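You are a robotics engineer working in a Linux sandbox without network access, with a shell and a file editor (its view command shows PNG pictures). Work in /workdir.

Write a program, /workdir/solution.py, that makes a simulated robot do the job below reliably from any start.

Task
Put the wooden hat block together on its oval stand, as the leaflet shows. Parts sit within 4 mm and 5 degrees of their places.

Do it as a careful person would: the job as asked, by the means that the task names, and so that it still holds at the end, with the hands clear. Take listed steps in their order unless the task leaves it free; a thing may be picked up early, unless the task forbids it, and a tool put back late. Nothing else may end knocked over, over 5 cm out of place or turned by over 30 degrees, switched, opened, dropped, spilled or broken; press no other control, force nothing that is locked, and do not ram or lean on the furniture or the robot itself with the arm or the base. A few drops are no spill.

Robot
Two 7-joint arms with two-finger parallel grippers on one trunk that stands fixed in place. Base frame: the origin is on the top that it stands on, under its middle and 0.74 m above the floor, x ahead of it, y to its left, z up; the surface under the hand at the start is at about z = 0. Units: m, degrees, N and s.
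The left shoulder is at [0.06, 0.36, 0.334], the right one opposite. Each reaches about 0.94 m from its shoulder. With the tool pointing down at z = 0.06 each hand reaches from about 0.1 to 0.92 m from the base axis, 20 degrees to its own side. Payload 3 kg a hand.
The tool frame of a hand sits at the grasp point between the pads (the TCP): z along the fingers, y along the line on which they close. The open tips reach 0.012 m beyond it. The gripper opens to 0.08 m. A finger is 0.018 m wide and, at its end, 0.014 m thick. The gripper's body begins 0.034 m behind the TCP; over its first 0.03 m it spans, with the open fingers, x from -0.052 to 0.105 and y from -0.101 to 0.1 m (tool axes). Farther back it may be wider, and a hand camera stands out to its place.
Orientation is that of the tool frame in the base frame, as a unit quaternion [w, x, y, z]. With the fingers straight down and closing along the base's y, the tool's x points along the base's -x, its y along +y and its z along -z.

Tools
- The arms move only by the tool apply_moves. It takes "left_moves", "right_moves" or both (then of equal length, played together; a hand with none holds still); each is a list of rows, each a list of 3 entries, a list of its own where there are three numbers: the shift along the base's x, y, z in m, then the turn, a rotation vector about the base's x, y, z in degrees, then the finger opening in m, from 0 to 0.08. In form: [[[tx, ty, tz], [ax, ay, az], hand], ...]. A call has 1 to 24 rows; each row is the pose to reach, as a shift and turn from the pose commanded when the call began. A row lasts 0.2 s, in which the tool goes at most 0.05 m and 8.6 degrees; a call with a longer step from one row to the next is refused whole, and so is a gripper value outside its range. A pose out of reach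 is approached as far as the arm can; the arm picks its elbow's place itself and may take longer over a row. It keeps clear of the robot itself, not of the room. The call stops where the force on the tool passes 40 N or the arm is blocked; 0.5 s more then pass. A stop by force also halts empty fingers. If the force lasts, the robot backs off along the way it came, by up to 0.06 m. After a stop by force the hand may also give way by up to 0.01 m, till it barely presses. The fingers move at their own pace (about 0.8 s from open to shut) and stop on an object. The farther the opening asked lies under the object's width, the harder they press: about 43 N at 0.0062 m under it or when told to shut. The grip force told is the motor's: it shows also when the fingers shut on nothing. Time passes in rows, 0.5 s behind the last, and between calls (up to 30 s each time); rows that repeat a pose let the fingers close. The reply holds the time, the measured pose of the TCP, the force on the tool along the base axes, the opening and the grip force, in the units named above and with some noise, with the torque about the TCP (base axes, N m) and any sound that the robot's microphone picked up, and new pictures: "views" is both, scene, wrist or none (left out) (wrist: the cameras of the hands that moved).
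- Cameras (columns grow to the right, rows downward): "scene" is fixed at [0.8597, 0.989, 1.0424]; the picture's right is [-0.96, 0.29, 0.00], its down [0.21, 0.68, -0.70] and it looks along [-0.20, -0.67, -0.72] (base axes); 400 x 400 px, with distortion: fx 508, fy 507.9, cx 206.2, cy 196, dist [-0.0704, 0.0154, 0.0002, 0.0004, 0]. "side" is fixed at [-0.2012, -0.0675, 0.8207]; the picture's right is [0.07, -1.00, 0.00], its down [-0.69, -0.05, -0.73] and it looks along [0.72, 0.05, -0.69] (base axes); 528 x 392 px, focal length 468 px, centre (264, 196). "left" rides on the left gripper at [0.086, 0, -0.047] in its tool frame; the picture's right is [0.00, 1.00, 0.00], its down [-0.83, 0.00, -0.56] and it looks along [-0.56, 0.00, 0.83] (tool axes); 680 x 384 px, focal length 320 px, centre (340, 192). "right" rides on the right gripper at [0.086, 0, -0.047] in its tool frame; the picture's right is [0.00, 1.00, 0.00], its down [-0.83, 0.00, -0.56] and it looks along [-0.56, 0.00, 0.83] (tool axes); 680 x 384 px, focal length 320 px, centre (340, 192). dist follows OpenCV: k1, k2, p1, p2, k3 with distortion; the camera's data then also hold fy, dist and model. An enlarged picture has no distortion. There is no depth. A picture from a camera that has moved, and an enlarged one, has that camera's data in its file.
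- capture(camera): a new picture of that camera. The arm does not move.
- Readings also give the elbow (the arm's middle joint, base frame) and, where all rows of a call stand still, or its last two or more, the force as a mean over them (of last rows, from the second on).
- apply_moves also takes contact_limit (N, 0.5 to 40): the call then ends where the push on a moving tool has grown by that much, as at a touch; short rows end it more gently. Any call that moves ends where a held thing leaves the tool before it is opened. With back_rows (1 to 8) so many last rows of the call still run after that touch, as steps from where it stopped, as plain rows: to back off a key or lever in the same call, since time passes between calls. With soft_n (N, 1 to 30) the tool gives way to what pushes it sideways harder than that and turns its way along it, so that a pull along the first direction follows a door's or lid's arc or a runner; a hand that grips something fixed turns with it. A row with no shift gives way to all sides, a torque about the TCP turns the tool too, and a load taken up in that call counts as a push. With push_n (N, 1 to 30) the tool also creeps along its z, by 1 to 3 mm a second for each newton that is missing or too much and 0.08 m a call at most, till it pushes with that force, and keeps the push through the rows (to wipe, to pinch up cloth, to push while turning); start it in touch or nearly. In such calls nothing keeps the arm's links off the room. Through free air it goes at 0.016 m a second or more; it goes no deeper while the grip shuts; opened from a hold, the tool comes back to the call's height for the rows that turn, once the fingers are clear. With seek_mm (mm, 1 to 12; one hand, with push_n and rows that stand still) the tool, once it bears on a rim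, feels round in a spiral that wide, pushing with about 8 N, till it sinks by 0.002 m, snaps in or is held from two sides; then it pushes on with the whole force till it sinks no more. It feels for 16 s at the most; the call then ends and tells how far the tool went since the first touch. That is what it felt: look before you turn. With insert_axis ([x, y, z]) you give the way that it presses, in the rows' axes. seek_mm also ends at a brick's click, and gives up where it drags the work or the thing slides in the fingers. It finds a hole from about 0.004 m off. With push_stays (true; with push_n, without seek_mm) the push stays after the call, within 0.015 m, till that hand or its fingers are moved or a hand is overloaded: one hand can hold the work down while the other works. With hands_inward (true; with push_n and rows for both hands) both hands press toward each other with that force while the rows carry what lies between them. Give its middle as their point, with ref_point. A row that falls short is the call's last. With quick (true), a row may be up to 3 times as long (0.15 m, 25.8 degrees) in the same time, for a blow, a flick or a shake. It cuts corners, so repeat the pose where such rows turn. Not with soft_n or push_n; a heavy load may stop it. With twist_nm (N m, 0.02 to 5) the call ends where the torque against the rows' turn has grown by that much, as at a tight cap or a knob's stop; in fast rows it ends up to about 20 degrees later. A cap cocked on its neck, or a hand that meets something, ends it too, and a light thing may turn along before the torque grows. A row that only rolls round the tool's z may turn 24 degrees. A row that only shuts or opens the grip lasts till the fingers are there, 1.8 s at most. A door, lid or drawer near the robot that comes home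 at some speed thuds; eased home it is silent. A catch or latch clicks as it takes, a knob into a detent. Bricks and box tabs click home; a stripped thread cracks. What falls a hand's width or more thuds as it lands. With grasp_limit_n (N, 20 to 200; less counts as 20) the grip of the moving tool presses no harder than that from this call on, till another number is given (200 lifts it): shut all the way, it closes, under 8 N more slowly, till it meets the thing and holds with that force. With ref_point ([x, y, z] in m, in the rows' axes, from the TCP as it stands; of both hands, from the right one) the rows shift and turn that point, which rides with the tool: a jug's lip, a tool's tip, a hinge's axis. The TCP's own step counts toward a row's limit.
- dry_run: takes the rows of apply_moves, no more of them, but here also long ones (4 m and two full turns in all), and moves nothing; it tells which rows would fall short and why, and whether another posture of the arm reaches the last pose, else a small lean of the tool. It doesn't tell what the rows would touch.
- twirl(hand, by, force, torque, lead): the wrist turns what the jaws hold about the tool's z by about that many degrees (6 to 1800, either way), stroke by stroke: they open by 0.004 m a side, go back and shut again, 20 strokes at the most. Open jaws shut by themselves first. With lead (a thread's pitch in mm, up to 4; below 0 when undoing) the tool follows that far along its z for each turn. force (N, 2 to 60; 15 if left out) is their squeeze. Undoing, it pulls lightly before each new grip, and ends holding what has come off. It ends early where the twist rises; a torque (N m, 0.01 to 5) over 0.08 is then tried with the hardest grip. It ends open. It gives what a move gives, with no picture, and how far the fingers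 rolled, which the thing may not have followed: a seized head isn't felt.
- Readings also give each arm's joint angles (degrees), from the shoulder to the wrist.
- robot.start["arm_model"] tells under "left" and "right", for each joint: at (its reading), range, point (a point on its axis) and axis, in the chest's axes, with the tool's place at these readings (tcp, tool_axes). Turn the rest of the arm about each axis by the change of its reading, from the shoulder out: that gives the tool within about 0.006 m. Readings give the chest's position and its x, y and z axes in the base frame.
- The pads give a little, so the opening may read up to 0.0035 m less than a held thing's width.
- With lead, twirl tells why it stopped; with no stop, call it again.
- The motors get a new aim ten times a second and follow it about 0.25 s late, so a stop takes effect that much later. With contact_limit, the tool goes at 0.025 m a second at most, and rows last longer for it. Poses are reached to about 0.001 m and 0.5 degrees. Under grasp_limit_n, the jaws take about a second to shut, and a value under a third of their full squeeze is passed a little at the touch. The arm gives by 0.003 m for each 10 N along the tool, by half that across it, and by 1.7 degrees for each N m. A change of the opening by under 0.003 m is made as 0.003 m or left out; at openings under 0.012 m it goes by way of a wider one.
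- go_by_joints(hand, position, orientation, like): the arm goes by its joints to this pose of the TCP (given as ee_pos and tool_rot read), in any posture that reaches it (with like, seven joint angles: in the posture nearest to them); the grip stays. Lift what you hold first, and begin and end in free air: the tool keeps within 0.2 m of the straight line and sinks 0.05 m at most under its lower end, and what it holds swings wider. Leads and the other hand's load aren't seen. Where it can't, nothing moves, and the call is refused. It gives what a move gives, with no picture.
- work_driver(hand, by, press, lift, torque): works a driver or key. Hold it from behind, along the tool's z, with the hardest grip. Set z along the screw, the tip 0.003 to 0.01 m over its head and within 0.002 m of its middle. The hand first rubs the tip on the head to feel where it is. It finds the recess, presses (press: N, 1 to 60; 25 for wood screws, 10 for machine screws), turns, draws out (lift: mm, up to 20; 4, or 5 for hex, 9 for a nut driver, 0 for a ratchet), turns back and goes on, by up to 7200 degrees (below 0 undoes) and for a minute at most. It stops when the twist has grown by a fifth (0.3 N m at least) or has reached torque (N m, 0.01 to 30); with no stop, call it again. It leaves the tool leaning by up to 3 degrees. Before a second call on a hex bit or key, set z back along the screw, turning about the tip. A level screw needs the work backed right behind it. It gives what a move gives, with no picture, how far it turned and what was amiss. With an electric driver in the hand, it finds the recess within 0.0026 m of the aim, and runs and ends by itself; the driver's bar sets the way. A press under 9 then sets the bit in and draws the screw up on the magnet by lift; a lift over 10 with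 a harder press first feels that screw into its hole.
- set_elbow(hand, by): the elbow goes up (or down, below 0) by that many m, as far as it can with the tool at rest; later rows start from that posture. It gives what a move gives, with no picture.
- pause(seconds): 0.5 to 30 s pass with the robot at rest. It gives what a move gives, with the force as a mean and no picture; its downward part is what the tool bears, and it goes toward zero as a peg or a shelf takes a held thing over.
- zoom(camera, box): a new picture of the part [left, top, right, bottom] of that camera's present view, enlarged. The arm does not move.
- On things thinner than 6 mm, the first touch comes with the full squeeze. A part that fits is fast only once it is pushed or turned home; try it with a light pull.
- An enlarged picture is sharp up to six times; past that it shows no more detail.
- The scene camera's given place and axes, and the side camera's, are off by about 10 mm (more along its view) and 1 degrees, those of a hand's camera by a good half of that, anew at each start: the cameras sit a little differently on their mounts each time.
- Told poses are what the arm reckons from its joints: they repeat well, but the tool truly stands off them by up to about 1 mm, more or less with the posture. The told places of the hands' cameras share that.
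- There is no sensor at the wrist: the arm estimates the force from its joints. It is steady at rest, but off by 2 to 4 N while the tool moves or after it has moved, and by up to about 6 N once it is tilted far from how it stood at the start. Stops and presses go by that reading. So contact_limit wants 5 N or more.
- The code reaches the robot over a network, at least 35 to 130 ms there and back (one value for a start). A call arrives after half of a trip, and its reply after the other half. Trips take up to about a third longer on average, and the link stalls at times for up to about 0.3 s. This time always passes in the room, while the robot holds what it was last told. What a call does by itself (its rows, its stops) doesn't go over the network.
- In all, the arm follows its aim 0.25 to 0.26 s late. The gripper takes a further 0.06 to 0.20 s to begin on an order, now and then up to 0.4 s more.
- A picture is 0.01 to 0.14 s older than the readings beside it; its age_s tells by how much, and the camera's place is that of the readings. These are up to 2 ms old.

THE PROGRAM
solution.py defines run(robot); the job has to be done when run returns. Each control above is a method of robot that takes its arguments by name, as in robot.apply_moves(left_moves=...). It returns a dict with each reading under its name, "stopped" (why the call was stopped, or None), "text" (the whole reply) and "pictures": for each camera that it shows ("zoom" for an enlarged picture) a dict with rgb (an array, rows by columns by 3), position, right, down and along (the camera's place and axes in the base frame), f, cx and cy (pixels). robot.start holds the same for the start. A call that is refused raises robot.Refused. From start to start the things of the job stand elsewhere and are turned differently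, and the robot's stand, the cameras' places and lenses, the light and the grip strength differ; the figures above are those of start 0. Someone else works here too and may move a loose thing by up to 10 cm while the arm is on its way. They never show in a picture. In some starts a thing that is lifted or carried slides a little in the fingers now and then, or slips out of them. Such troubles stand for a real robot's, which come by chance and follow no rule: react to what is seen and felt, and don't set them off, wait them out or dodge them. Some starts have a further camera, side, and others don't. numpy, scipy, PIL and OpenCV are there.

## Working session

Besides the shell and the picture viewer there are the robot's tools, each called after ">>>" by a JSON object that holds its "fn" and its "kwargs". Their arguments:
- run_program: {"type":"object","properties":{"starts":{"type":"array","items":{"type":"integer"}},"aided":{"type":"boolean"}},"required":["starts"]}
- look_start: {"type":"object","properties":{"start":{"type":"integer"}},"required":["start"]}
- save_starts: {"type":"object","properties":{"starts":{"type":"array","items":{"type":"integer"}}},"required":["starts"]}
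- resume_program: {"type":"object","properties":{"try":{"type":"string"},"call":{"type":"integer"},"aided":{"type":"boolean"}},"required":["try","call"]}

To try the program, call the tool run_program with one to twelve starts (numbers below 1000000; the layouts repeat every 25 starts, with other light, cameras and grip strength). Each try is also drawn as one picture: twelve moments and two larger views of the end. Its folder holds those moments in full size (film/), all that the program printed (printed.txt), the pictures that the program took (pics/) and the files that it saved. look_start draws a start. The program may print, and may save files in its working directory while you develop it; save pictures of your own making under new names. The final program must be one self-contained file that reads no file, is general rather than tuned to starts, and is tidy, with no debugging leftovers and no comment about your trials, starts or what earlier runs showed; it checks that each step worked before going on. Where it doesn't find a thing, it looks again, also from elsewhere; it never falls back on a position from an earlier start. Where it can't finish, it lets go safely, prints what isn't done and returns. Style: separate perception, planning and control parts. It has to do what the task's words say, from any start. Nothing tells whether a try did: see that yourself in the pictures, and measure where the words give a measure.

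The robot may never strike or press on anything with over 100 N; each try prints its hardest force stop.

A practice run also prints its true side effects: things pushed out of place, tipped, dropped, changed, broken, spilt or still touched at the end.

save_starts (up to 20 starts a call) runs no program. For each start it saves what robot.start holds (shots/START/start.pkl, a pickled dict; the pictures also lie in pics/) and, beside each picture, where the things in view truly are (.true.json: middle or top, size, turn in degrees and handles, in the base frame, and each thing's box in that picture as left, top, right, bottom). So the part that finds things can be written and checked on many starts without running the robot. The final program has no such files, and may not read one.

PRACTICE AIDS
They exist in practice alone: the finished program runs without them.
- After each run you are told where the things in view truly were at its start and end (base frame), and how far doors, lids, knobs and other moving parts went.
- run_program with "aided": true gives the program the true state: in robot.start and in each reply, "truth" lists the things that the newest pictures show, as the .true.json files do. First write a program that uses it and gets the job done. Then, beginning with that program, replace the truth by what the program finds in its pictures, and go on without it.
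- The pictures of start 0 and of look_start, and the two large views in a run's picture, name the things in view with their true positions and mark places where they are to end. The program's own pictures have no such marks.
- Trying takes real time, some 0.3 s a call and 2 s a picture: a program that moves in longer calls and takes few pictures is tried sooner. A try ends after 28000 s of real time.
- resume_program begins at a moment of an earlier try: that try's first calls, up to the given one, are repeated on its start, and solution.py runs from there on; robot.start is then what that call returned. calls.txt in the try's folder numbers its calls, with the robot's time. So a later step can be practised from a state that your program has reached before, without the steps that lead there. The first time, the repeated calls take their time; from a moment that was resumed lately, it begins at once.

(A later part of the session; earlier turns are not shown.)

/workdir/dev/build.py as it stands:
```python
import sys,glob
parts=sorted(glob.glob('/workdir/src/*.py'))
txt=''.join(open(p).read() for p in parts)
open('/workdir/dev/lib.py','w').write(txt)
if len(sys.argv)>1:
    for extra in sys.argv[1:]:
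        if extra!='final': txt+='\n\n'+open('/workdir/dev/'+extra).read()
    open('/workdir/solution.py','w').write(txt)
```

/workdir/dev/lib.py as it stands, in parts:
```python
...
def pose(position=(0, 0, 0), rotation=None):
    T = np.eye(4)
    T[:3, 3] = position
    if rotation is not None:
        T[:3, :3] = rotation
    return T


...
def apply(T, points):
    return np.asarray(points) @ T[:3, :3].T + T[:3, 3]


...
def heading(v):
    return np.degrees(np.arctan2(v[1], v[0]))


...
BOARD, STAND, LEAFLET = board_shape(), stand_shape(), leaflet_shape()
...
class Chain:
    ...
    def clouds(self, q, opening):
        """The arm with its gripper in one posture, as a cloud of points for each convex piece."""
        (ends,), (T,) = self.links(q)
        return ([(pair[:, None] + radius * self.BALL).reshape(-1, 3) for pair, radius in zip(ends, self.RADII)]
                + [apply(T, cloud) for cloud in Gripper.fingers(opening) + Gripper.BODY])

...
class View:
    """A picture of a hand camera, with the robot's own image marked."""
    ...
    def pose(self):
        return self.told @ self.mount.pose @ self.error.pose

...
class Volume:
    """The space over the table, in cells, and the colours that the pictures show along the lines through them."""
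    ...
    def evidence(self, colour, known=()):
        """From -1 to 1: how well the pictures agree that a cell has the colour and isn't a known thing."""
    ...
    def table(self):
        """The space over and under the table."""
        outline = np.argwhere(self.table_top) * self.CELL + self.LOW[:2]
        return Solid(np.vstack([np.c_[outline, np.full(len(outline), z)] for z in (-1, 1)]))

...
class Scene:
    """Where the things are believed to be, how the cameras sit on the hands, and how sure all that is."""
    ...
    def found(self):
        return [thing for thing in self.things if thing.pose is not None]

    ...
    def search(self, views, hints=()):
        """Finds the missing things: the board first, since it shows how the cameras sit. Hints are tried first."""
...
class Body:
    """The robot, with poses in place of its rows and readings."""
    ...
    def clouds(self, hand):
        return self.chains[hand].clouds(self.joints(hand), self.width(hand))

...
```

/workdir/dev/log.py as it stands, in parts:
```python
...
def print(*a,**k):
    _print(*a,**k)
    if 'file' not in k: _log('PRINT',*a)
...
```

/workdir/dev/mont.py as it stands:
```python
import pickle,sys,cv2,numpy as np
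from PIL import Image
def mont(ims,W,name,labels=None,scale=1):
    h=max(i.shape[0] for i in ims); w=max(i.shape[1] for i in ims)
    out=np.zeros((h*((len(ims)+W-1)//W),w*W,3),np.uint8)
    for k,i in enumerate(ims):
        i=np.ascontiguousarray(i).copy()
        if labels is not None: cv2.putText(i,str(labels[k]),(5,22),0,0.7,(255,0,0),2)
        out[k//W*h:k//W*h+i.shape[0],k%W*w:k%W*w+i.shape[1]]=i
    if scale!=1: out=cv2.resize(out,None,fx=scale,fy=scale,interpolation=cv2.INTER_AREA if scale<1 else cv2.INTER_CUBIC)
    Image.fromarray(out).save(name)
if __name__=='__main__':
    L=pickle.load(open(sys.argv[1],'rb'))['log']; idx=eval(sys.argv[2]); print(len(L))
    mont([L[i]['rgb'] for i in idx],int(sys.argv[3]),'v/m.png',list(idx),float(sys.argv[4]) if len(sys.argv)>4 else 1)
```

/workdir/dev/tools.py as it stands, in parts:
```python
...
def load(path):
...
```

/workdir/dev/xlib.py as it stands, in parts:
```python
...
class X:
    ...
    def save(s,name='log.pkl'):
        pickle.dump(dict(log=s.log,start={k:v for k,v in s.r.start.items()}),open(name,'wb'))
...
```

```bash
cd /workdir; cat src/c_perception.py; cat runs/065_start118/printed.txt | head -40
```

```text
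# ======================================================================================
# Perception: the models' edges are fitted to the pictures, along with the cameras' mounts
# ======================================================================================

def spread(shift, tilt, rise=None, spin=None):
    """The covariance of a pose that is unsure by so many metres and degrees."""
    return np.diag(np.r_[shift, shift, shift if rise is None else rise,
                         np.radians([tilt, tilt, tilt if spin is None else spin])] ** 2)


@dataclass(eq=False)
class Estimate:
    """A pose that pictures can correct: of a thing, or the error of a camera. None while it is unknown."""
    shape: Shape = None
    pose: np.ndarray = None
    flat: bool = False


class View:
    """A picture of a hand camera, with the robot's own image marked."""

    def __init__(self, picture, mount, robot_clouds):
        self.f, self.centre = picture["f"], np.array([picture["cx"], picture["cy"]]) - 0.5
        axes = Rotation.from_matrix(np.c_[picture["right"], picture["down"], picture["along"]])
        self.told = pose(picture["position"], axes.as_matrix())
        self.mount, self.error = mount, Estimate(pose=np.eye(4))
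        self.rgb = cv2.GaussianBlur(np.float32(picture["rgb"]) / 255, (0, 0), 0.7)
        self.levels = {0.5: cv2.cvtColor(self.rgb, cv2.COLOR_RGB2Lab) * np.float32([1, 1.3, 1.3])}
        self.size = np.array(self.rgb.shape[1::-1])
        self.clear = np.zeros(self.rgb.shape[:2], np.float32)
        self.clear[3:-3, 3:-3] = 1
        for cloud in robot_clouds:
            local = apply(inverse(self.pose), cloud)
            local = local[local[:, 2] > 0.04]
            if len(local) > 2:
                outline = cv2.convexHull(np.int32(self.pixels(local)))
                cv2.fillConvexPoly(self.clear, outline, 0)
                cv2.polylines(self.clear, [outline], True, 0, int(min(0.008 * self.f / local[:, 2].mean(), 200)) + 1)

    @property
    def pose(self):
        return self.told @ self.mount.pose @ self.error.pose

    def blurred(self, pace):
        """The picture in Lab colours, smooth enough to be sampled every so many pixels."""
        if pace not in self.levels:
            self.levels[pace] = cv2.GaussianBlur(self.levels[0.5], (0, 0), 1.4 * np.sqrt(pace ** 2 - 0.25))
        return self.levels[pace]

    def pixels(self, local):
        return local[..., :2] / np.maximum(local[..., 2:], 1e-3) * self.f + self.centre

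    def project(self, points):
        return self.pixels(apply(inverse(self.pose), points))

    @staticmethod
    def sample(image, pixels, how=cv2.INTER_LINEAR):
        grid = np.float32(pixels).reshape(len(pixels), -1, 2)
        return cv2.remap(image, grid, None, how).reshape(pixels.shape[:-1] + image.shape[2:])

    def shows(self, pixels):
        return self.sample(self.clear, pixels, cv2.INTER_NEAREST) > 0


@dataclass
class Sighting:
    """Points on a thing's edges, and where the nearest edges of one picture lie."""
    view: View
    thing: Estimate
    points: np.ndarray
    across: np.ndarray
    found: np.ndarray
    weights: np.ndarray
    reach: float
    slack: np.ndarray

    def misses(self):
        return ((self.view.project(apply(self.thing.pose, self.points)) - self.found) * self.across).sum(1)

    def rates(self):
        """How the misses change as the thing, the camera's mount or this one view is nudged."""
        camera, world = self.view.pose, apply(self.thing.pose, self.points)
        local = apply(inverse(camera), world)
        rate = np.c_[self.across, -(self.across * local[:, :2]).sum(1) / local[:, 2]] * self.view.f / local[:, 2:]
        by_camera = -np.c_[rate, np.cross(local, rate)]
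        rate = rate @ camera[:3, :3].T
        return {self.thing: np.c_[rate, np.cross(world - self.thing.pose[:3, 3], rate)],
                self.view.mount: by_camera, self.view.error: by_camera}

    def hits(self):
        return self.weights * np.exp(-0.5 * (self.misses() / self.slack) ** 2)


def edge_points(view, thing, others):
    """Points along the outline and the creases that the view should show, with the edges' directions."""
    shape, eye = thing.shape, view.pose[:3, 3]
    facing = (shape.normals * unit(apply(inverse(thing.pose), eye) - shape.ends.mean(1))[:, None]).sum(2)
    local = apply(inverse(view.pose) @ thing.pose, shape.ends)
    drawn = (facing.prod(1) < 0) | (shape.sharp & (facing.min(1) > 0.12))
    drawn &= local[..., 2].min(1) > 0.025
    ends, runs = shape.ends[drawn], np.diff(view.pixels(local[drawn]), axis=1)[:, 0]
    lengths = np.linalg.norm(runs, axis=1)
    stations = np.arange(2, lengths.sum(), 4 + view.f / 500)
    if not len(stations):
        return np.empty((0, 3)), np.empty((0, 2))
    edge = np.searchsorted(np.cumsum(lengths), stations)
    back = ((np.cumsum(lengths)[edge] - stations) / lengths[edge])[:, None]
    points = ends[edge, 0] * back + ends[edge, 1] * (1 - back)
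    world = apply(thing.pose, points)
    seen = np.flatnonzero(view.shows(view.project(world)))
    for blocker in {thing, *others}:
        into = inverse(blocker.pose)
        seen = seen[~blocker.shape.hides(apply(into, eye), apply(into, world[seen]), -0.0006)]
    return points[seen], unit(runs[edge[seen]])


def sight(view, thing, others, reach):
    """Looks for the thing's edges within about so many millimetres of where they should be."""
    points, along = edge_points(view, thing, others)
    if len(points) < 3:
        return None
    local = apply(inverse(view.pose) @ thing.pose, points)
    pixels, across, per_mm = view.pixels(local), along[:, ::-1] * [1, -1], 0.001 * view.f / local[:, 2]
    reach = np.clip(reach * np.median(per_mm), 2.5, 45)
    pace = 2 ** (max(round(2 * np.log2(reach / 7)), -2) / 2)
    offsets = np.arange(-reach - 3 * pace, reach + 3.1 * pace, pace)
    line = pixels[:, None] + offsets[:, None] * across[:, None]
    image = view.blurred(pace)
    profile = sum(view.sample(image, line + k * along[:, None], cv2.INTER_CUBIC) for k in (-2, -1, 0, 1, 2)) / 5
    change = profile[:, 2:] - profile[:, :-2]
    slope = np.linalg.norm(change, axis=2) * view.shows(line[:, 1:-1])
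    before, at, after, offsets = slope[:, :-2], slope[:, 1:-1], slope[:, 2:], offsets[2:-2]
    merit = np.minimum(at, 24 * pace) * (at >= before) * (at > after) * (before * after > 0)
    merit = merit * np.exp(-0.5 * (offsets / (0.7 * reach)) ** 2)
    if thing.shape is BOARD:
        # The felt is darker inward; the table's edge, which may run right beside it, is darker outward.
        merit *= change[:, 1:-1, 0] < 0
    best = np.arange(len(points)), merit.argmax(1)
    vertex = 0.5 * (before[best] - after[best]) / np.minimum(before[best] - 2 * at[best] + after[best], -1e-6)
    found = pixels + (offsets[best[1]] + pace * np.clip(vertex, -0.5, 0.5))[:, None] * across
    weights = np.clip((at[best] - 1.2) / 4, 0, 1) * (merit[best] > 0)
    return Sighting(view, thing, points, across, found, weights, reach, np.hypot(1, 0.55 * per_mm))


def sight_all(views, things, others, reach):
    return [s for view in views for thing in things if (s := sight(view, thing, others, reach))]


def adjust(estimates, information, views, things, others, reaches):
    """Moves the estimates till the things' edges lie on those of the pictures; returns what is then known."""
    priors = [estimate.pose for estimate in estimates]
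    slots = {estimate: 6 * i + np.arange(6) for i, estimate in enumerate(estimates)}
    for reach in reaches:
        sightings = sight_all(views, things, others, reach)
        for _ in range(2):
            known = information.copy()
            pull = information @ np.concatenate([twist_between(p, e.pose) for p, e in zip(priors, estimates)])
            for s in sightings:
                misses, rates = s.misses(), {e: rate for e, rate in s.rates().items() if e in slots}
                where, J = np.concatenate([slots[e] for e in rates]), np.hstack(list(rates.values()))
                blur = np.maximum(s.reach / 2.5, 0.9 * s.slack)
                weights = s.weights / (1 + (misses / blur) ** 2) ** 2 / np.maximum(blur, 1.2 * s.slack) ** 2
                known[np.ix_(where, where)] += J.T @ (J * weights[:, None])
                pull[where] += J.T @ (weights * misses)
            for estimate, twist in zip(estimates, np.linalg.solve(known, -pull).reshape(-1, 6)):
                estimate.pose = nudged(estimate.pose, twist)
    return known


def support(views, thing, others):
    """How many points of the thing's edges the views should show, and the share that they do.

    A joint with a part of the same wood hardly shows, and doesn't count. One with the other wood would show without
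    the thing as well, so its remaining edges have to bear it out.
    """
    sightings = sight_all(views, [thing], others, 2)
    if not sightings:
        return 0, 0.0
    hits = np.concatenate([s.hits() for s in sightings])
    points = apply(thing.pose, np.vstack([s.points for s in sightings]))
    own, counted = np.ones((2, len(hits)), bool)
    for part in others:
        if part is not thing and part.shape in LEAFLET_ORDER:
            apart = part.shape.distance(apply(inverse(part.pose), points)) > 0.004
            own &= apart
            counted &= apart | ((part.shape is BRIM) != (thing.shape is BRIM))
    count = counted.sum()
    return count, min(hits[counted].sum() / max(count, 1), (hits[own].sum() + 3) / (own.sum() + 3) + 0.1)
Setback: the left hand met something: stopped in row 2 (left hand): the force on the tool passed its limit at 40 N (the readings are from after the stop); the commanded pose is now the measured one
Setback: the brim half slipped out of the fingers
Setback: the brim half slipped out of the fingers
Setback: the leaflet is no longer where it was
Setback: the short crown piece can't be made out in the fingers
Not done: can't find the short crown piece. Not in place: short crown piece, key piece
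```

```bash
cd /workdir/dev; export OMP_NUM_THREADS=1 OPENBLAS_NUM_THREADS=1; python build.py; nproc; cat > t64.py <<'E'
import pickle,sys
from lib import *
from PIL import Image
run=sys.argv[1]; upto=int(sys.argv[2])
R=pickle.load(open(f'../runs/{run}/rec.pkl','rb'))
st=R['start']
class FR: start=st
body=Body(FR); sc=Scene(); views=[]
for i,(name,kw,r) in enumerate(R['log'][:upto]):
    if 'refused' in r: continue
    body.state={**body.state,**r}
    if name=='capture':
        h=kw['camera']; views.append(View(r['pictures'][h],sc.mounts[h],body.clouds('left')+body.clouds('right')))
print(len(views))
sc.search(views)
for t in sc.found(): print(t.shape.name,t.pose[:3,3].round(3),round(heading(t.pose[:3,0])))
c=sc.table.corners; print(np.unique(c[:,:2].round(3),axis=0))
print('board corners',apply(sc.board.pose,BOARD.corners)[:4].round(3))
vol=Volume(views)
ev=vol.evidence('table')[...,0]
im=np.dstack([np.uint8(np.clip(ev*127+127,0,255)),np.uint8(vol.table_top*255),np.zeros(ev.shape,np.uint8)])
Image.fromarray(cv2.resize(im,None,fx=3,fy=3,interpolation=cv2.INTER_NEAREST)).save('../v/m.png')
pickle.dump((sc.table,[t.pose for t in sc.things]),open('/tmp/sc118.pkl','wb'))
E
python t64.py 065_start118 38
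```

```text
1
16
board [ 0.515  0.078 -0.001] 89
leaflet [0.185 0.021 0.001] -5
stand [0.515 0.078 0.011] 89
brim half [ 0.457 -0.298  0.012] -90
brim half [ 0.512 -0.13   0.012] -91
long crown piece [0.383 0.319 0.012] 76
long crown piece [0.504 0.354 0.012] 87
short crown piece [0.609 0.352 0.012] 86
short crown piece [0.603 0.267 0.012] 93
key piece [0.606 0.481 0.012] -37
[[-0.1   -0.9  ]
 [-0.1    0.342]
 [-0.094  0.444]
 [-0.082  0.642]
 [-0.076  0.696]
 [-0.07   0.702]
 [-0.058  0.708]
 [ 0.326  0.876]
 [ 0.368  0.894]
 [ 0.722 -0.9  ]
 [ 0.728 -0.864]
 [ 0.74  -0.732]
 [ 0.752  0.894]
 [ 0.782 -0.264]
 [ 0.836  0.876]
 [ 0.86   0.606]
 [ 0.86   0.87 ]
 [ 0.878  0.81 ]
 [ 0.878  0.864]]
board corners [[ 0.365  0.49  -0.001]
 [ 0.355 -0.33  -0.001]
 [ 0.665 -0.334 -0.001]
 [ 0.675  0.486 -0.001]]
```

View /workdir/v/m.png

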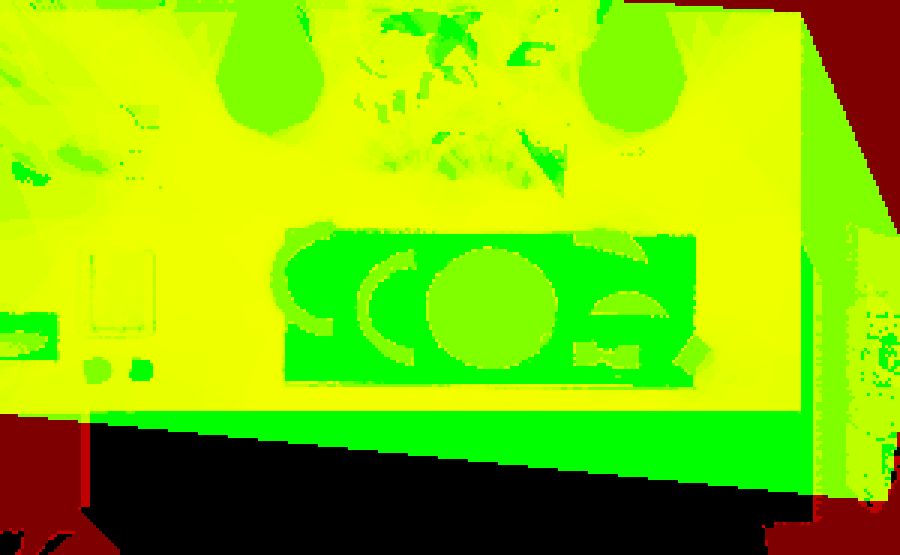

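```bash
cd /workdir/dev; export OMP_NUM_THREADS=1 OPENBLAS_NUM_THREADS=1; ls ../runs/*/rec.pkl | wc -l; ls -d ../runs/*/pics | wc -l; ls ../runs/*/rec.pkl | sed 's/.*runs\///; s/\/rec.pkl//' | tr '\n' ' '; echo; df -h /workdir | tail -1; ls -d ../runs/05[78]* ../runs/061* | tr '\n' ' '
```

```text
21
32
030_start12 031_start12 032_start12 033_start12 034_start8 036_start20 046_start49 048_start49 052_start66 059_start118 060_start129 060_start130 062_start132 063_start132 064_start132 065_start1 065_start118 065_start132 065_start15 065_start19 065_start8 
/dev/vda        252G  5.3G   76G   7% /
../runs/057_start117 ../runs/057_start118 ../runs/057_start119 ../runs/057_start124 ../runs/057_start125 ../runs/057_start126 ../runs/058_start127 ../runs/058_start128 ../runs/058_start129 ../runs/058_start130 ../runs/058_start133 ../runs/058_start134 ../runs/061_start131 ../runs/061_start132 ../runs/061_start135 ../runs/061_start136 ../runs/061_start137 ../runs/061_start138 ../runs/061_start139 ../runs/061_start140 
```

```bash
cd /workdir/dev; ls -d ../runs/*/pics | sed 's/.*runs\///; s/\/pics//' | tr '\n' ' '; echo; ls ../runs/054_start*/ | head -20; ls /workdir/dev/c8 | head -40; cat arc.sh; cat mk8.py
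```

```text
057_start117 057_start118 057_start119 057_start124 057_start125 057_start126 058_start127 058_start128 058_start129 058_start130 058_start133 058_start134 059_start118 060_start129 060_start130 061_start131 061_start132 061_start135 061_start136 061_start137 061_start138 061_start139 061_start140 062_start132 063_start132 064_start132 065_start1 065_start118 065_start132 065_start15 065_start19 065_start8 
../runs/054_start109/:
calls.txt
film.png
log.txt
printed.txt
solution.py

../runs/054_start110/:
calls.txt
film.png
log.txt
printed.txt
solution.py

../runs/054_start112/:
calls.txt
film.png
log.txt
printed.txt
solution.py
0.pkl
1.pkl
10.pkl
11.pkl
12.pkl
13.pkl
14.pkl
15.pkl
16.pkl
17.pkl
18.pkl
19.pkl
2.pkl
20.pkl
21.pkl
22.pkl
23.pkl
24.pkl
26.pkl
3.pkl
4.pkl
5.pkl
6.pkl
7.pkl
8.pkl
9.pkl
#!/bin/bash
grep '^#\|track' /workdir/runs/$1/log.txt | sed -n "$2,$3p" | sed 's/, /,/g; s/ t[0-9]* . [0-9]*r d.*->//; s/STOP.*/STOP/; s/ w0.0 *//; s/track.*|lo /lo /' | cut -c1-70 | tr '\n' ' '
from tools import *
import os,re
os.makedirs('c8',exist_ok=True)
for f in sorted(glob.glob('../runs/*/rec.pkl'),reverse=True):
    run=f.split('/')[-2]; s=run.split('start')[1]
    if os.path.exists(f'c8/{s}.pkl') or int(run[:3])<16 or 22<int(run[:3])<35: continue
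    D,shots=load(f)
    if len(shots)<8 or shots[7]['call']>22 or not D.get('notes'): continue
    pickle.dump(([dict(cam=x['cam'],pic=x['pic'],clouds=x['clouds']) for x in shots[:8]],D['notes'][-1][3],D['notes'][0][2]),open(f'c8/{s}.pkl','wb')); print(run,end=' ')
```

```bash
cd /workdir/dev; export OMP_NUM_THREADS=1 OPENBLAS_NUM_THREADS=1; cat > t65.py <<'E'
import pickle,sys,glob
from lib import *
from mont import mont
out={}
def add(name,views,board):
    vol=Volume(views); out[name]=(vol.evidence('table')[...,0],board)
for s in range(25):
    shots,mounts,poses=pickle.load(open(f'c8/{s}.pkl','rb'))
    sc=Scene()
    for m,T in zip(sc.mounts.values(),mounts): m.pose=T
    add(str(s),[View(x['pic'],sc.mounts[x['cam']],x['clouds']) for x in shots],poses[0])
for f in sorted(glob.glob('../runs/06[05]*/rec.pkl')):
    R=pickle.load(open(f,'rb')); st=R['start']
    class FR: start=st
    body=Body(FR); sc=Scene(); views=[]
    n=R['notes'][0]
    for m,T in zip(sc.mounts.values(),n[3]): m.pose=T
    for i,(name,kw,r) in enumerate(R['log'][:n[0]-1]):
        if 'refused' in r: continue
        body.state={**body.state,**r}
        if name=='capture':
            h=kw['camera']; views.append(View(r['pictures'][h],sc.mounts[h],body.clouds('left')+body.clouds('right')))
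    add(f.split('/')[2][2:],views,n[2][0])
pickle.dump(out,open('/tmp/tabs.pkl','wb'))
E
time python t65.py
cat > t66.py <<'E'
import pickle
from lib import *
from mont import mont
out=pickle.load(open('/tmp/tabs.pkl','rb')); ims=[]
for name,(ev,board) in out.items():
    v=Volume.__new__(Volume); v.evidence=lambda c,ev=ev: ev[...,None]
    im=np.ascontiguousarray(np.dstack([np.uint8(np.clip(ev*127+127,0,255))]*3))
    def draw(sol,col):
        c=cv2.convexHull(np.int32(((sol.corners[:,:2]-v.LOW[:2])/v.CELL).round())[:,::-1].copy()); cv2.polylines(im,[c],True,col,1)
    try: draw(v.table(board),(0,255,0))
    except TypeError: draw(v.table(),(255,0,0))
    c=np.int32(((apply(board,BOARD.corners)[:4,:2]-v.LOW[:2])/v.CELL).round())[:,::-1].copy(); cv2.polylines(im,[c],True,(0,128,255),1)
    ims.append(im)
mont(ims,5,'../v/m.png',list(out))
E
python t66.py
```

```text
real	0m11.105s
user	0m8.330s
sys	0m1.342s
```

View /workdir/v/m.png

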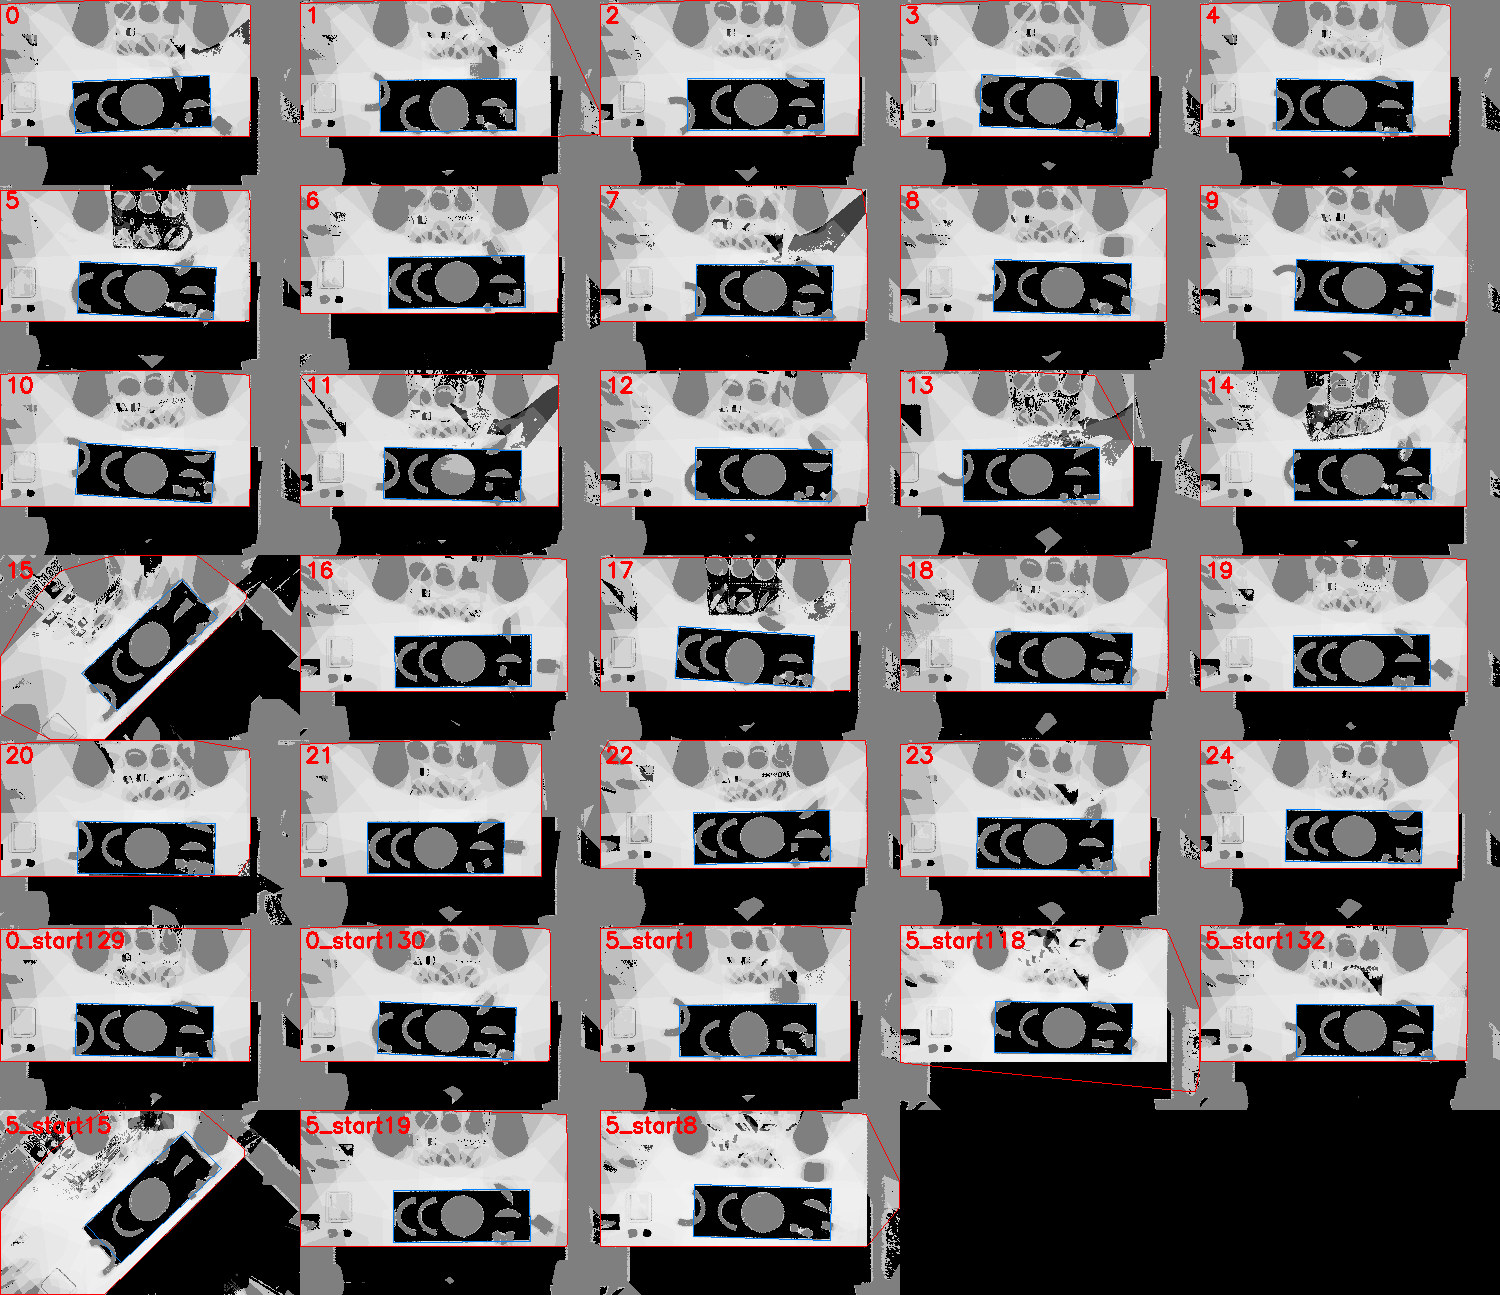

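```bash
cd /workdir; cat runs/065_start8/printed.txt | cut -c1-200; grep -n -E "FUZZ|PRINT" runs/065_start8/log.txt | cut -c1-170
```

```text
Setback: the brim half can't be made out in the fingers
Setback: the board is no longer where it was
Setback: the brim half can't be made out in the fingers
Setback: capture FUZZ refused
Setback: the long crown piece can't be made out in the fingers
Setback: apply_moves FUZZ refused
Setback: apply_moves FUZZ refused
Setback: the long crown piece has moved
Setback: apply_moves FUZZ refused
Setback: apply_moves FUZZ refused
Setback: the long crown piece slid in the fingers
Setback: the long crown piece slipped out of the fingers
Setback: zoom FUZZ refused
Setback: apply_moves FUZZ refused
Setback: the short crown piece is no longer where it was
Setback: the left arm has no route to the short crown piece
Setback: the left arm didn't arrive: stopped (left hand): the held thing left the tool; the commanded pose is now the measured one
Setback: the leaflet is no longer where it was
Setback: the short crown piece is no longer where it was
Setback: apply_moves FUZZ refused
Setback: zoom FUZZ refused
NOTE 660 the right wrist leant on something, up to 26 N
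Setback: the right hand met something: stopped in row 6 (right hand): the arm was blocked (hand on something outside); the commanded pose is now the measured one
NOTE 661 the right wrist leant on something, up to 5 N
NOTE 664 the right wrist leant on something, up to 43 N
NOTE 665 the right wrist leant on something, up to 7 N
NOTE 666 the right wrist leant on something, up to 30 N
Setback: the right hand met something: stopped in row 3 (right hand): the arm was blocked (hand on something outside); the commanded pose is now the measured one
NOTE 667 the right wrist leant on something, up to 25 N
Setback: the brim half is no longer where it was
Setback: the board is no longer where it was
The hat block is put together.
13:FUZZ no search
36:FUZZ astray
37:PRINT Setback: the brim half can't be made out in the fingers
51:FUZZ no search
73:FUZZ lose lo
74:FUZZ lose bo
75:PRINT Setback: the board is no longer where it was
116:FUZZ astray
117:PRINT Setback: the brim half can't be made out in the fingers
169:FUZZ refused capture
170:PRINT Setback: capture FUZZ refused
179:FUZZ astray
180:PRINT Setback: the long crown piece can't be made out in the fingers
185:FUZZ refused apply_moves
186:PRINT Setback: apply_moves FUZZ refused
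206:FUZZ refused apply_moves
207:PRINT Setback: apply_moves FUZZ refused
214:PRINT Setback: the long crown piece has moved
324:FUZZ refused apply_moves
325:PRINT Setback: apply_moves FUZZ refused
326:FUZZ refused apply_moves
327:PRINT Setback: apply_moves FUZZ refused
383:FUZZ no search
457:PRINT Setback: the long crown piece slid in the fingers
459:PRINT Setback: the long crown piece slipped out of the fingers
494:FUZZ refused zoom
495:PRINT Setback: zoom FUZZ refused
505:FUZZ refused apply_moves
506:PRINT Setback: apply_moves FUZZ refused
512:PRINT Setback: the short crown piece is no longer where it was
542:FUZZ refused go_by_joints
543:PRINT Setback: the left arm has no route to the short crown piece
564:PRINT Setback: the left arm didn't arrive: stopped (left hand): the held thing left the tool; the commanded pose is now the measured one
573:FUZZ refused go_by_joints
582:FUZZ lose le
583:FUZZ lose ke
584:FUZZ lose sh
585:PRINT Setback: the leaflet is no longer where it was
595:FUZZ refused go_by_joints
610:FUZZ lose sh
611:PRINT Setback: the short crown piece is no longer where it was
626:FUZZ refused apply_moves
627:PRINT Setback: apply_moves FUZZ refused
642:FUZZ refused zoom
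643:PRINT Setback: zoom FUZZ refused
660:PRINT NOTE 660 the right wrist leant on something, up to 26 N
662:PRINT Setback: the right hand met something: stopped in row 6 (right hand): the arm was blocked (hand on something outside); the commanded pose is now the measured on
663:PRINT NOTE 661 the right wrist leant on something, up to 5 N
668:PRINT NOTE 664 the right wrist leant on something, up to 43 N
670:PRINT NOTE 665 the right wrist leant on something, up to 7 N
672:PRINT NOTE 666 the right wrist leant on something, up to 30 N
674:PRINT Setback: the right hand met something: stopped in row 3 (right hand): the arm was blocked (hand on something outside); the commanded pose is now the measured on
675:PRINT NOTE 667 the right wrist leant on something, up to 25 N
683:PRINT Setback: the brim half is no longer where it was
701:FUZZ lose bo
702:FUZZ lose ke
703:FUZZ lose lo
704:PRINT Setback: the board is no longer where it was
788:PRINT The hat block is put together.
```

View /workdir/runs/065_start8/film.png

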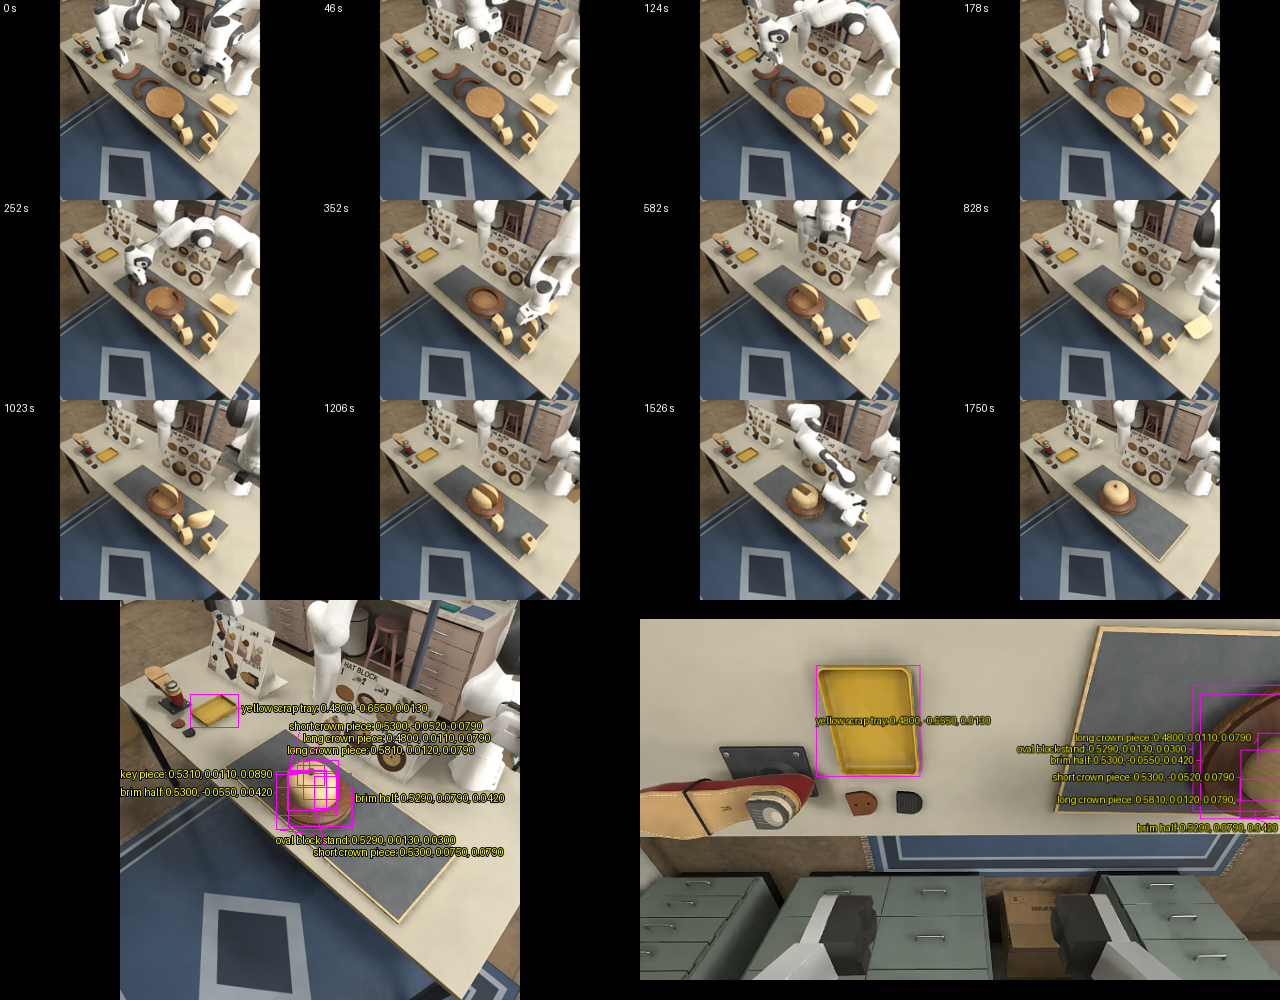

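```bash
cd /workdir; sed -n '496,566p;640,700p' runs/065_start8/log.txt | cut -c1-190
```

```text
#494 t1074 l 4r d[-0.3, 0.0, 80.0] a[0.0, 0.0, 0.0] o59 clNone -> [562.1, 71.9, 290.1] F[0.8, -0.3, -0.8] w59.4  
WITHDRAWN
PLAN 1.1s left sh at [0.633, 0.348, 0.012] grasp [0.0, 0.0, 0.075] lean 0 seat True [0.514, 0.136, 0.027] q [1.0, 13.0, -0.0, 121.0, -0.0, 46.0, -27.0]
#495 swing r [0.4, -0.52, 0.42]
#496 swing l [0.63, 0.35, 0.21]
  track 1v 0.2s bo 84 98% 0.2 0.2|st 101 69% 0.2 0.0|br 16 99% 0.2 0.1|br 158 72% 0.4 0.1|sh 112 95% 0.2 0.0|sh 104 96% 0.4 0.1|ke 103 94% 0.3 0.0|
#498 t1083 l 3r d[0.9, -0.6, -62.3] a[-0.2, -0.1, -0.2] o68 cl12.0 -> [633.5, 347.5, 147.9] F[0.4, -0.2, 0.5] w68.6  
  track 1v 0.1s bo 41 96% 0.2 0.0|st 69 68% 0.6 0.0|br 66 45% 0.6 0.0|sh 162 92% 0.2 0.1|sh 170 96% 0.5 0.0|ke 102 97% 0.2 0.0|
#500 t1087 l 3r d[-0.5, 0.3, -60.8] a[0.2, 0.3, 0.0] o68 cl12.0 -> [633.3, 347.7, 86.7] F[-0.1, 1.1, 1.4] w68.6  
FUZZ refused apply_moves
PRINT Setback: apply_moves FUZZ refused
#501 t1088 l 6r d[-0.1, -0.2, 123.3] a[0.0, 0.0, 0.0] o0 clNone -> [632.7, 347.9, 209.8] F[0.1, 0.4, -2.2] w50.0  
WITHDRAWN
PLAN 1.0s left sh at [0.602, 0.26, 0.012] grasp [0.0, 0.0, 0.075] lean 0 seat True [0.514, 0.136, 0.027] q [11.0, 10.0, -0.0, 126.0, -0.0, 45.0, -167.0]
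#502 swing l [0.6, 0.26, 0.21]
  track 1v 0.5s bo 194 80% 0.3 0.1|st 153 68% 0.3 0.1|br 38 93% 0.2 0.1|br 217 69% 0.6 0.0|lo 59 99% 0.7 0.5|lo 64 86% 0.7 0.1|sh LOST|sh 114 63% 0.7 0.0|ke 128 91% 0.4 0.1|
PRINT Setback: the short crown piece is no longer where it was
WITHDRAWN
#504 swing l [0.4, 0.52, 0.42]
#505 swing l [0.49, 0.45, 0.47]
#507 swing l [0.45, 0.15, 0.47]
#509 swing l [0.54, 0.15, 0.49]
#511 swing l [0.54, 0.54, 0.46]
#513 swing l [0.4, 0.52, 0.42]
  track 4v 2.1s bo 670 80% 1.4 0.1|le LOST|st 285 62% 0.4 0.1|br 255 67% 0.2 0.1|br 460 50% 0.4 0.1|lo 243 65% 1.1 0.4|lo 218 67% 0.8 0.1|sh 159 43% 0.3 0.1|ke 197 54% 0.2 0.1|
search 4v 30s missing ['le', 'sh']
#514 swing r [0.49, -0.45, 0.47]
#516 swing r [0.45, -0.15, 0.47]
#518 swing r [0.54, -0.15, 0.49]
#520 swing r [0.54, -0.54, 0.46]
#522 swing r [0.4, -0.52, 0.42]
  track 8v 2.5s bo 1210 88% 0.3 0.0|st 578 71% 0.2 0.1|br 710 76% 0.1 0.0|br 630 61% 0.3 0.2|lo 443 76% 0.6 0.0|lo 385 78% 0.1 0.0|sh 252 62% 0.2 0.1|ke 197 54% 0.3 0.0|
search 8v 34s missing ['le', 'sh']
#523 swing l [0.39, 0.44, 0.51]
#525 swing l [0.64, 0.32, 0.47]
#527 swing l [0.56, 0.1, 0.51]
#529 swing l [0.5, 0.25, 0.52]
#531 swing l [0.4, 0.52, 0.42]
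#532 swing r [0.39, -0.44, 0.51]
#534 swing r [0.64, -0.32, 0.47]
#536 swing r [0.56, -0.1, 0.51]
#538 swing r [0.5, -0.25, 0.52]
#540 swing r [0.4, -0.52, 0.42]
  track 16v 3.3s bo 2432 86% 0.4 0.0|st 1125 73% 0.1 0.0|br 1260 75% 0.2 0.1|br 1167 62% 0.1 0.0|lo 802 79% 0.2 0.0|lo 747 82% 0.1 0.0|sh 496 56% 0.1 0.0|ke 465 66% 0.1 0.0|
search 16v 74s missing ['sh']
PLAN 1.1s left sh at [0.602, 0.259, 0.012] grasp [0.0, 0.0, 0.075] lean 0 seat True [0.514, 0.136, 0.026] q [11.0, 10.0, -0.0, 126.0, -0.0, 45.0, 13.0]
FUZZ refused go_by_joints
PRINT Setback: the left arm has no route to the short crown piece
WITHDRAWN
#541 swing l [0.49, 0.45, 0.47]
#543 swing l [0.45, 0.15, 0.47]
#545 swing l [0.54, 0.15, 0.49]
#547 swing l [0.54, 0.54, 0.46]
#549 swing l [0.4, 0.52, 0.42]
  track 4v 2.2s bo 674 80% 0.4 0.0|le LOST|st 281 63% 0.2 0.1|br 250 66% 0.2 0.0|br 456 49% 0.1 0.1|lo 245 66% 0.2 0.0|lo 218 68% 0.2 0.1|sh 159 41% 0.2 0.0|ke 198 56% 0.2 0.0|
search 4v 30s missing ['le', 'sh']
#550 swing r [0.49, -0.45, 0.47]
#552 swing r [0.45, -0.15, 0.47]
#554 swing r [0.54, -0.15, 0.49]
#556 swing r [0.54, -0.54, 0.46]
#558 swing r [0.4, -0.52, 0.42]
  track 8v 1.7s bo 1211 88% 0.3 0.0|st 567 72% 0.3 0.0|br 704 75% 0.1 0.0|br 623 60% 0.2 0.1|lo 439 77% 0.2 0.0|lo 383 78% 0.2 0.0|sh 250 61% 0.1 0.0|ke 198 56% 0.2 0.0|
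search 8v 33s missing ['le', 'sh']
#559 swing l [0.39, 0.44, 0.51]
#561 swing l [0.64, 0.32, 0.47]
#563 swing l [0.56, 0.1, 0.51]
#565 swing l [0.5, 0.25, 0.52]
#567 swing l [0.4, 0.52, 0.42]
PRINT Setback: the left arm didn't arrive: stopped (left hand): the held thing left the tool; the commanded pose is now the measured one
WITHDRAWN
#568 swing l [0.4, 0.52, 0.42]
#642 t1495 l 3r d[0.0, 0.0, 0.0] a[0, 0, 0] o63 clNone -> [514.3, 136.3, 105.3] F[0.5, 0.3, 0.0] w63.2  
#643 t1497 l 9r d[-9.1, -0.1, 104.7] a[0.0, 0.0, 0.0] o63 clNone -> [504.4, 136.7, 210.6] F[0.8, 0.2, -1.6] w63.2  
FUZZ refused zoom
PRINT Setback: zoom FUZZ refused
WITHDRAWN
PLAN 1.8s right sh at [0.447, 0.279, 0.037] grasp [-0.008, 0.0, 0.071] lean 70 seat False [0.411, 0.44, 0.01] q [67.0, 52.0, -4.0, 57.0, -18.0, 74.0, 88.0]
#645 swing l [0.4, 0.52, 0.42]
#646 swing r [0.44, 0.31, 0.21]
  track 1v 0.3s bo 89 98% 0.4 0.2|st 160 93% 0.9 0.1|br 40 86% 0.1 0.2|br 200 92% 0.5 0.2|lo 68 98% 0.2 0.0|lo 44 99% 0.2 0.1|sh 55 98% 1.0 0.2|sh 44 72% 2.9 3.9|ke 164 95% 1.0 0.3|
#648 t1512 r 5r d[-79.2, 3.5, -108.1] a[0.0, 0.1, 0.1] o64 cl12.0 -> [360.4, 313.3, 102.3] F[0.1, 0.6, -0.5] w63.7  
  track 1v 0.2s bo 162 98% 0.4 0.1|st 142 90% 0.7 0.1|br 48 75% 0.0 0.1|br 134 86% 0.5 0.0|lo 21 94% 0.1 0.0|sh 150 88% 0.7 0.5|ke 46 76% 0.2 0.1|
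#650 t1516 r 4r d[19.0, -11.5, -56.5] a[0.0, 0.6, 0.1] o64 cl12.0 -> [379.5, 302.8, 45.5] F[-1.0, 1.7, 0.1] w63.7  
#651 t1518 r 3r d[0.0, 0.0, 0.0] a[0, 0, 0] o0 clNone -> [379.5, 302.8, 45.7] F[-0.6, 1.6, 0.2] w50.0  
#652 t1519 r 3r d[0.0, 0.0, 12.0] a[0.0, 0.0, 0.0] o0 clNone -> [380.0, 302.6, 57.2] F[-0.7, 0.5, -3.1] w50.0  
  track 1v 0.1s bo 115 100% 0.2 0.0|st 79 97% 0.6 0.1|br 101 82% 0.2 0.1|*sh 54 98% 0.6 0.2|ke 35 85% 0.3 0.0|
#654 t1523 r 14r d[30.0, 30.0, 40.8] a[43.7, 36.7, -30.9] o0 clNone -> [409.8, 332.3, 99.3] F[0.0, 1.2, -1.1] w50.0  
  track 1v 0.1s bo 182 100% 0.1 0.0|*sh 53 100% 1.1 0.1|ke 84 96% 0.5 0.3|
#656 t1526 r 12r d[0.2, 105.3, 2.7] a[27.6, 23.6, -19.6] o0 clNone -> [412.4, 436.9, 105.2] F[6.3, -1.6, 6.9] w50.0  
#657 swing l [0.6, 0.49, 0.27]
  track 2v 0.8s bo 70 98% 0.9 0.0|*sh 121 96% 53.9 34.7|ke 32 92% 0.3 0.0|
PRINT NOTE 660 the right wrist leant on something, up to 26 N
#660 t1533 r 6r d[1.6, -4.9, 12.2] a[34.0, 7.0, -0.4] o0 cl12.0 -> [412.4, 435.1, 111.5] F[4.4, 1.3, 0.0] w50.0 STOP stopped in row 6 (right hand): the arm was blocked (hand on something  
PRINT Setback: the right hand met something: stopped in row 6 (right hand): the arm was blocked (hand on something outside); the commanded pose is now the measured one
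PRINT NOTE 661 the right wrist leant on something, up to 5 N
#661 t1534 r 1r d[0.0, 0.0, 20.0] a[0.0, 0.0, 0.0] o0 clNone -> [411.4, 434.5, 129.9] F[5.6, 1.7, -1.0] w50.0  
WITHDRAWN
#662 swing l [0.4, 0.52, 0.42]
  track 1v 0.0s *sh 60 100% 13.5 9.2|
PRINT NOTE 664 the right wrist leant on something, up to 43 N
#664 t1544 r 2r d[0.0, 0.0, -40.1] a[0.0, 0.0, 0.0] o0 cl9.0 -> [412.8, 437.5, 112.1] F[3.7, 0.9, -0.5] w50.0 STOP stopped in row 2 (right hand): the arm was blocked (hand on something  
PRINT NOTE 665 the right wrist leant on something, up to 7 N
#665 t1546 r 3r d[0.0, 0.0, 0.0] a[0, 0, 0] o59 clNone -> [412.8, 437.7, 112.1] F[4.4, 0.1, 0.7] w59.1  
PRINT NOTE 666 the right wrist leant on something, up to 30 N
#666 t1547 r 11r d[13.3, -58.1, 97.9] a[0.0, 0.0, 0.0] o59 clNone -> [411.3, 424.7, 115.8] F[5.2, 1.0, -0.3] w59.1 STOP stopped in row 3 (right hand): the arm was blocked (hand on something 
PRINT Setback: the right hand met something: stopped in row 3 (right hand): the arm was blocked (hand on something outside); the commanded pose is now the measured one
PRINT NOTE 667 the right wrist leant on something, up to 25 N
#667 t1548 r 6r d[13.3, -58.1, 94.2] a[0.0, 0.0, 0.0] o59 clNone -> [425.6, 366.0, 210.1] F[4.9, 1.7, -0.4] w59.1  
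WITHDRAWN
PLAN 1.1s right sh at [0.514, 0.138, 0.029] grasp [0.0, 0.0, 0.075] lean 0 seat True [0.514, 0.136, 0.026] q [49.0, 30.0, -0.0, 95.0, -3.0, 56.0, -131.0]
#668 swing r [0.43, 0.37, 0.29]
#669 swing r [0.51, 0.14, 0.29]
#670 swing r [0.51, 0.14, 0.21]
  track 1v 0.5s bo 135 100% 0.2 0.0|le 71 84% 1.0 0.2|st 90 0% 0.0 0.0|br 271 6% 0.1 0.0|br LOST|lo LOST|lo LOST|sh 38 26% 2.4 3.9|sh LOST|
PRINT Setback: the brim half is no longer where it was
WITHDRAWN
#672 swing r [0.4, -0.52, 0.42]
#673 swing l [0.49, 0.45, 0.47]
#675 swing l [0.45, 0.15, 0.47]
#677 swing l [0.54, 0.15, 0.49]
#679 swing l [0.54, 0.54, 0.46]
#681 swing l [0.4, 0.52, 0.42]
#682 swing r [0.49, -0.45, 0.47]
#684 swing r [0.45, -0.15, 0.47]
#686 swing r [0.54, -0.15, 0.49]
#688 swing r [0.54, -0.54, 0.46]
#690 swing r [0.4, -0.52, 0.42]
  track 8v 1.0s bo 1244 96% 0.6 0.0|le 204 88% 0.8 0.2|st 584 83% 1.5 0.2|br 705 73% 0.4 0.5|br 709 78% 1.1 0.5|lo 404 75% 1.1 0.3|lo 481 72% 0.7 0.7|sh LOST|ke 193 91% 0.6 0.0|
search 8v 4s missing []
PLAN 0.8s left sh at [0.424, 0.412, 0.011] grasp [0.0, 0.0, 0.076] lean 9 seat True [0.53, -0.053, 0.027] q [-8.0, -14.0, 0.0, 152.0, -2.0, 50.0, -7.0]
#691 swing l [0.43, 0.41, 0.21]
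  track 1v 0.1s bo 177 99% 0.2 0.0|st 79 81% 0.4 0.1|br 76 87% 0.3 0.0|sh 103 95% 0.3 0.3|ke 87 97% 0.6 0.1|
```

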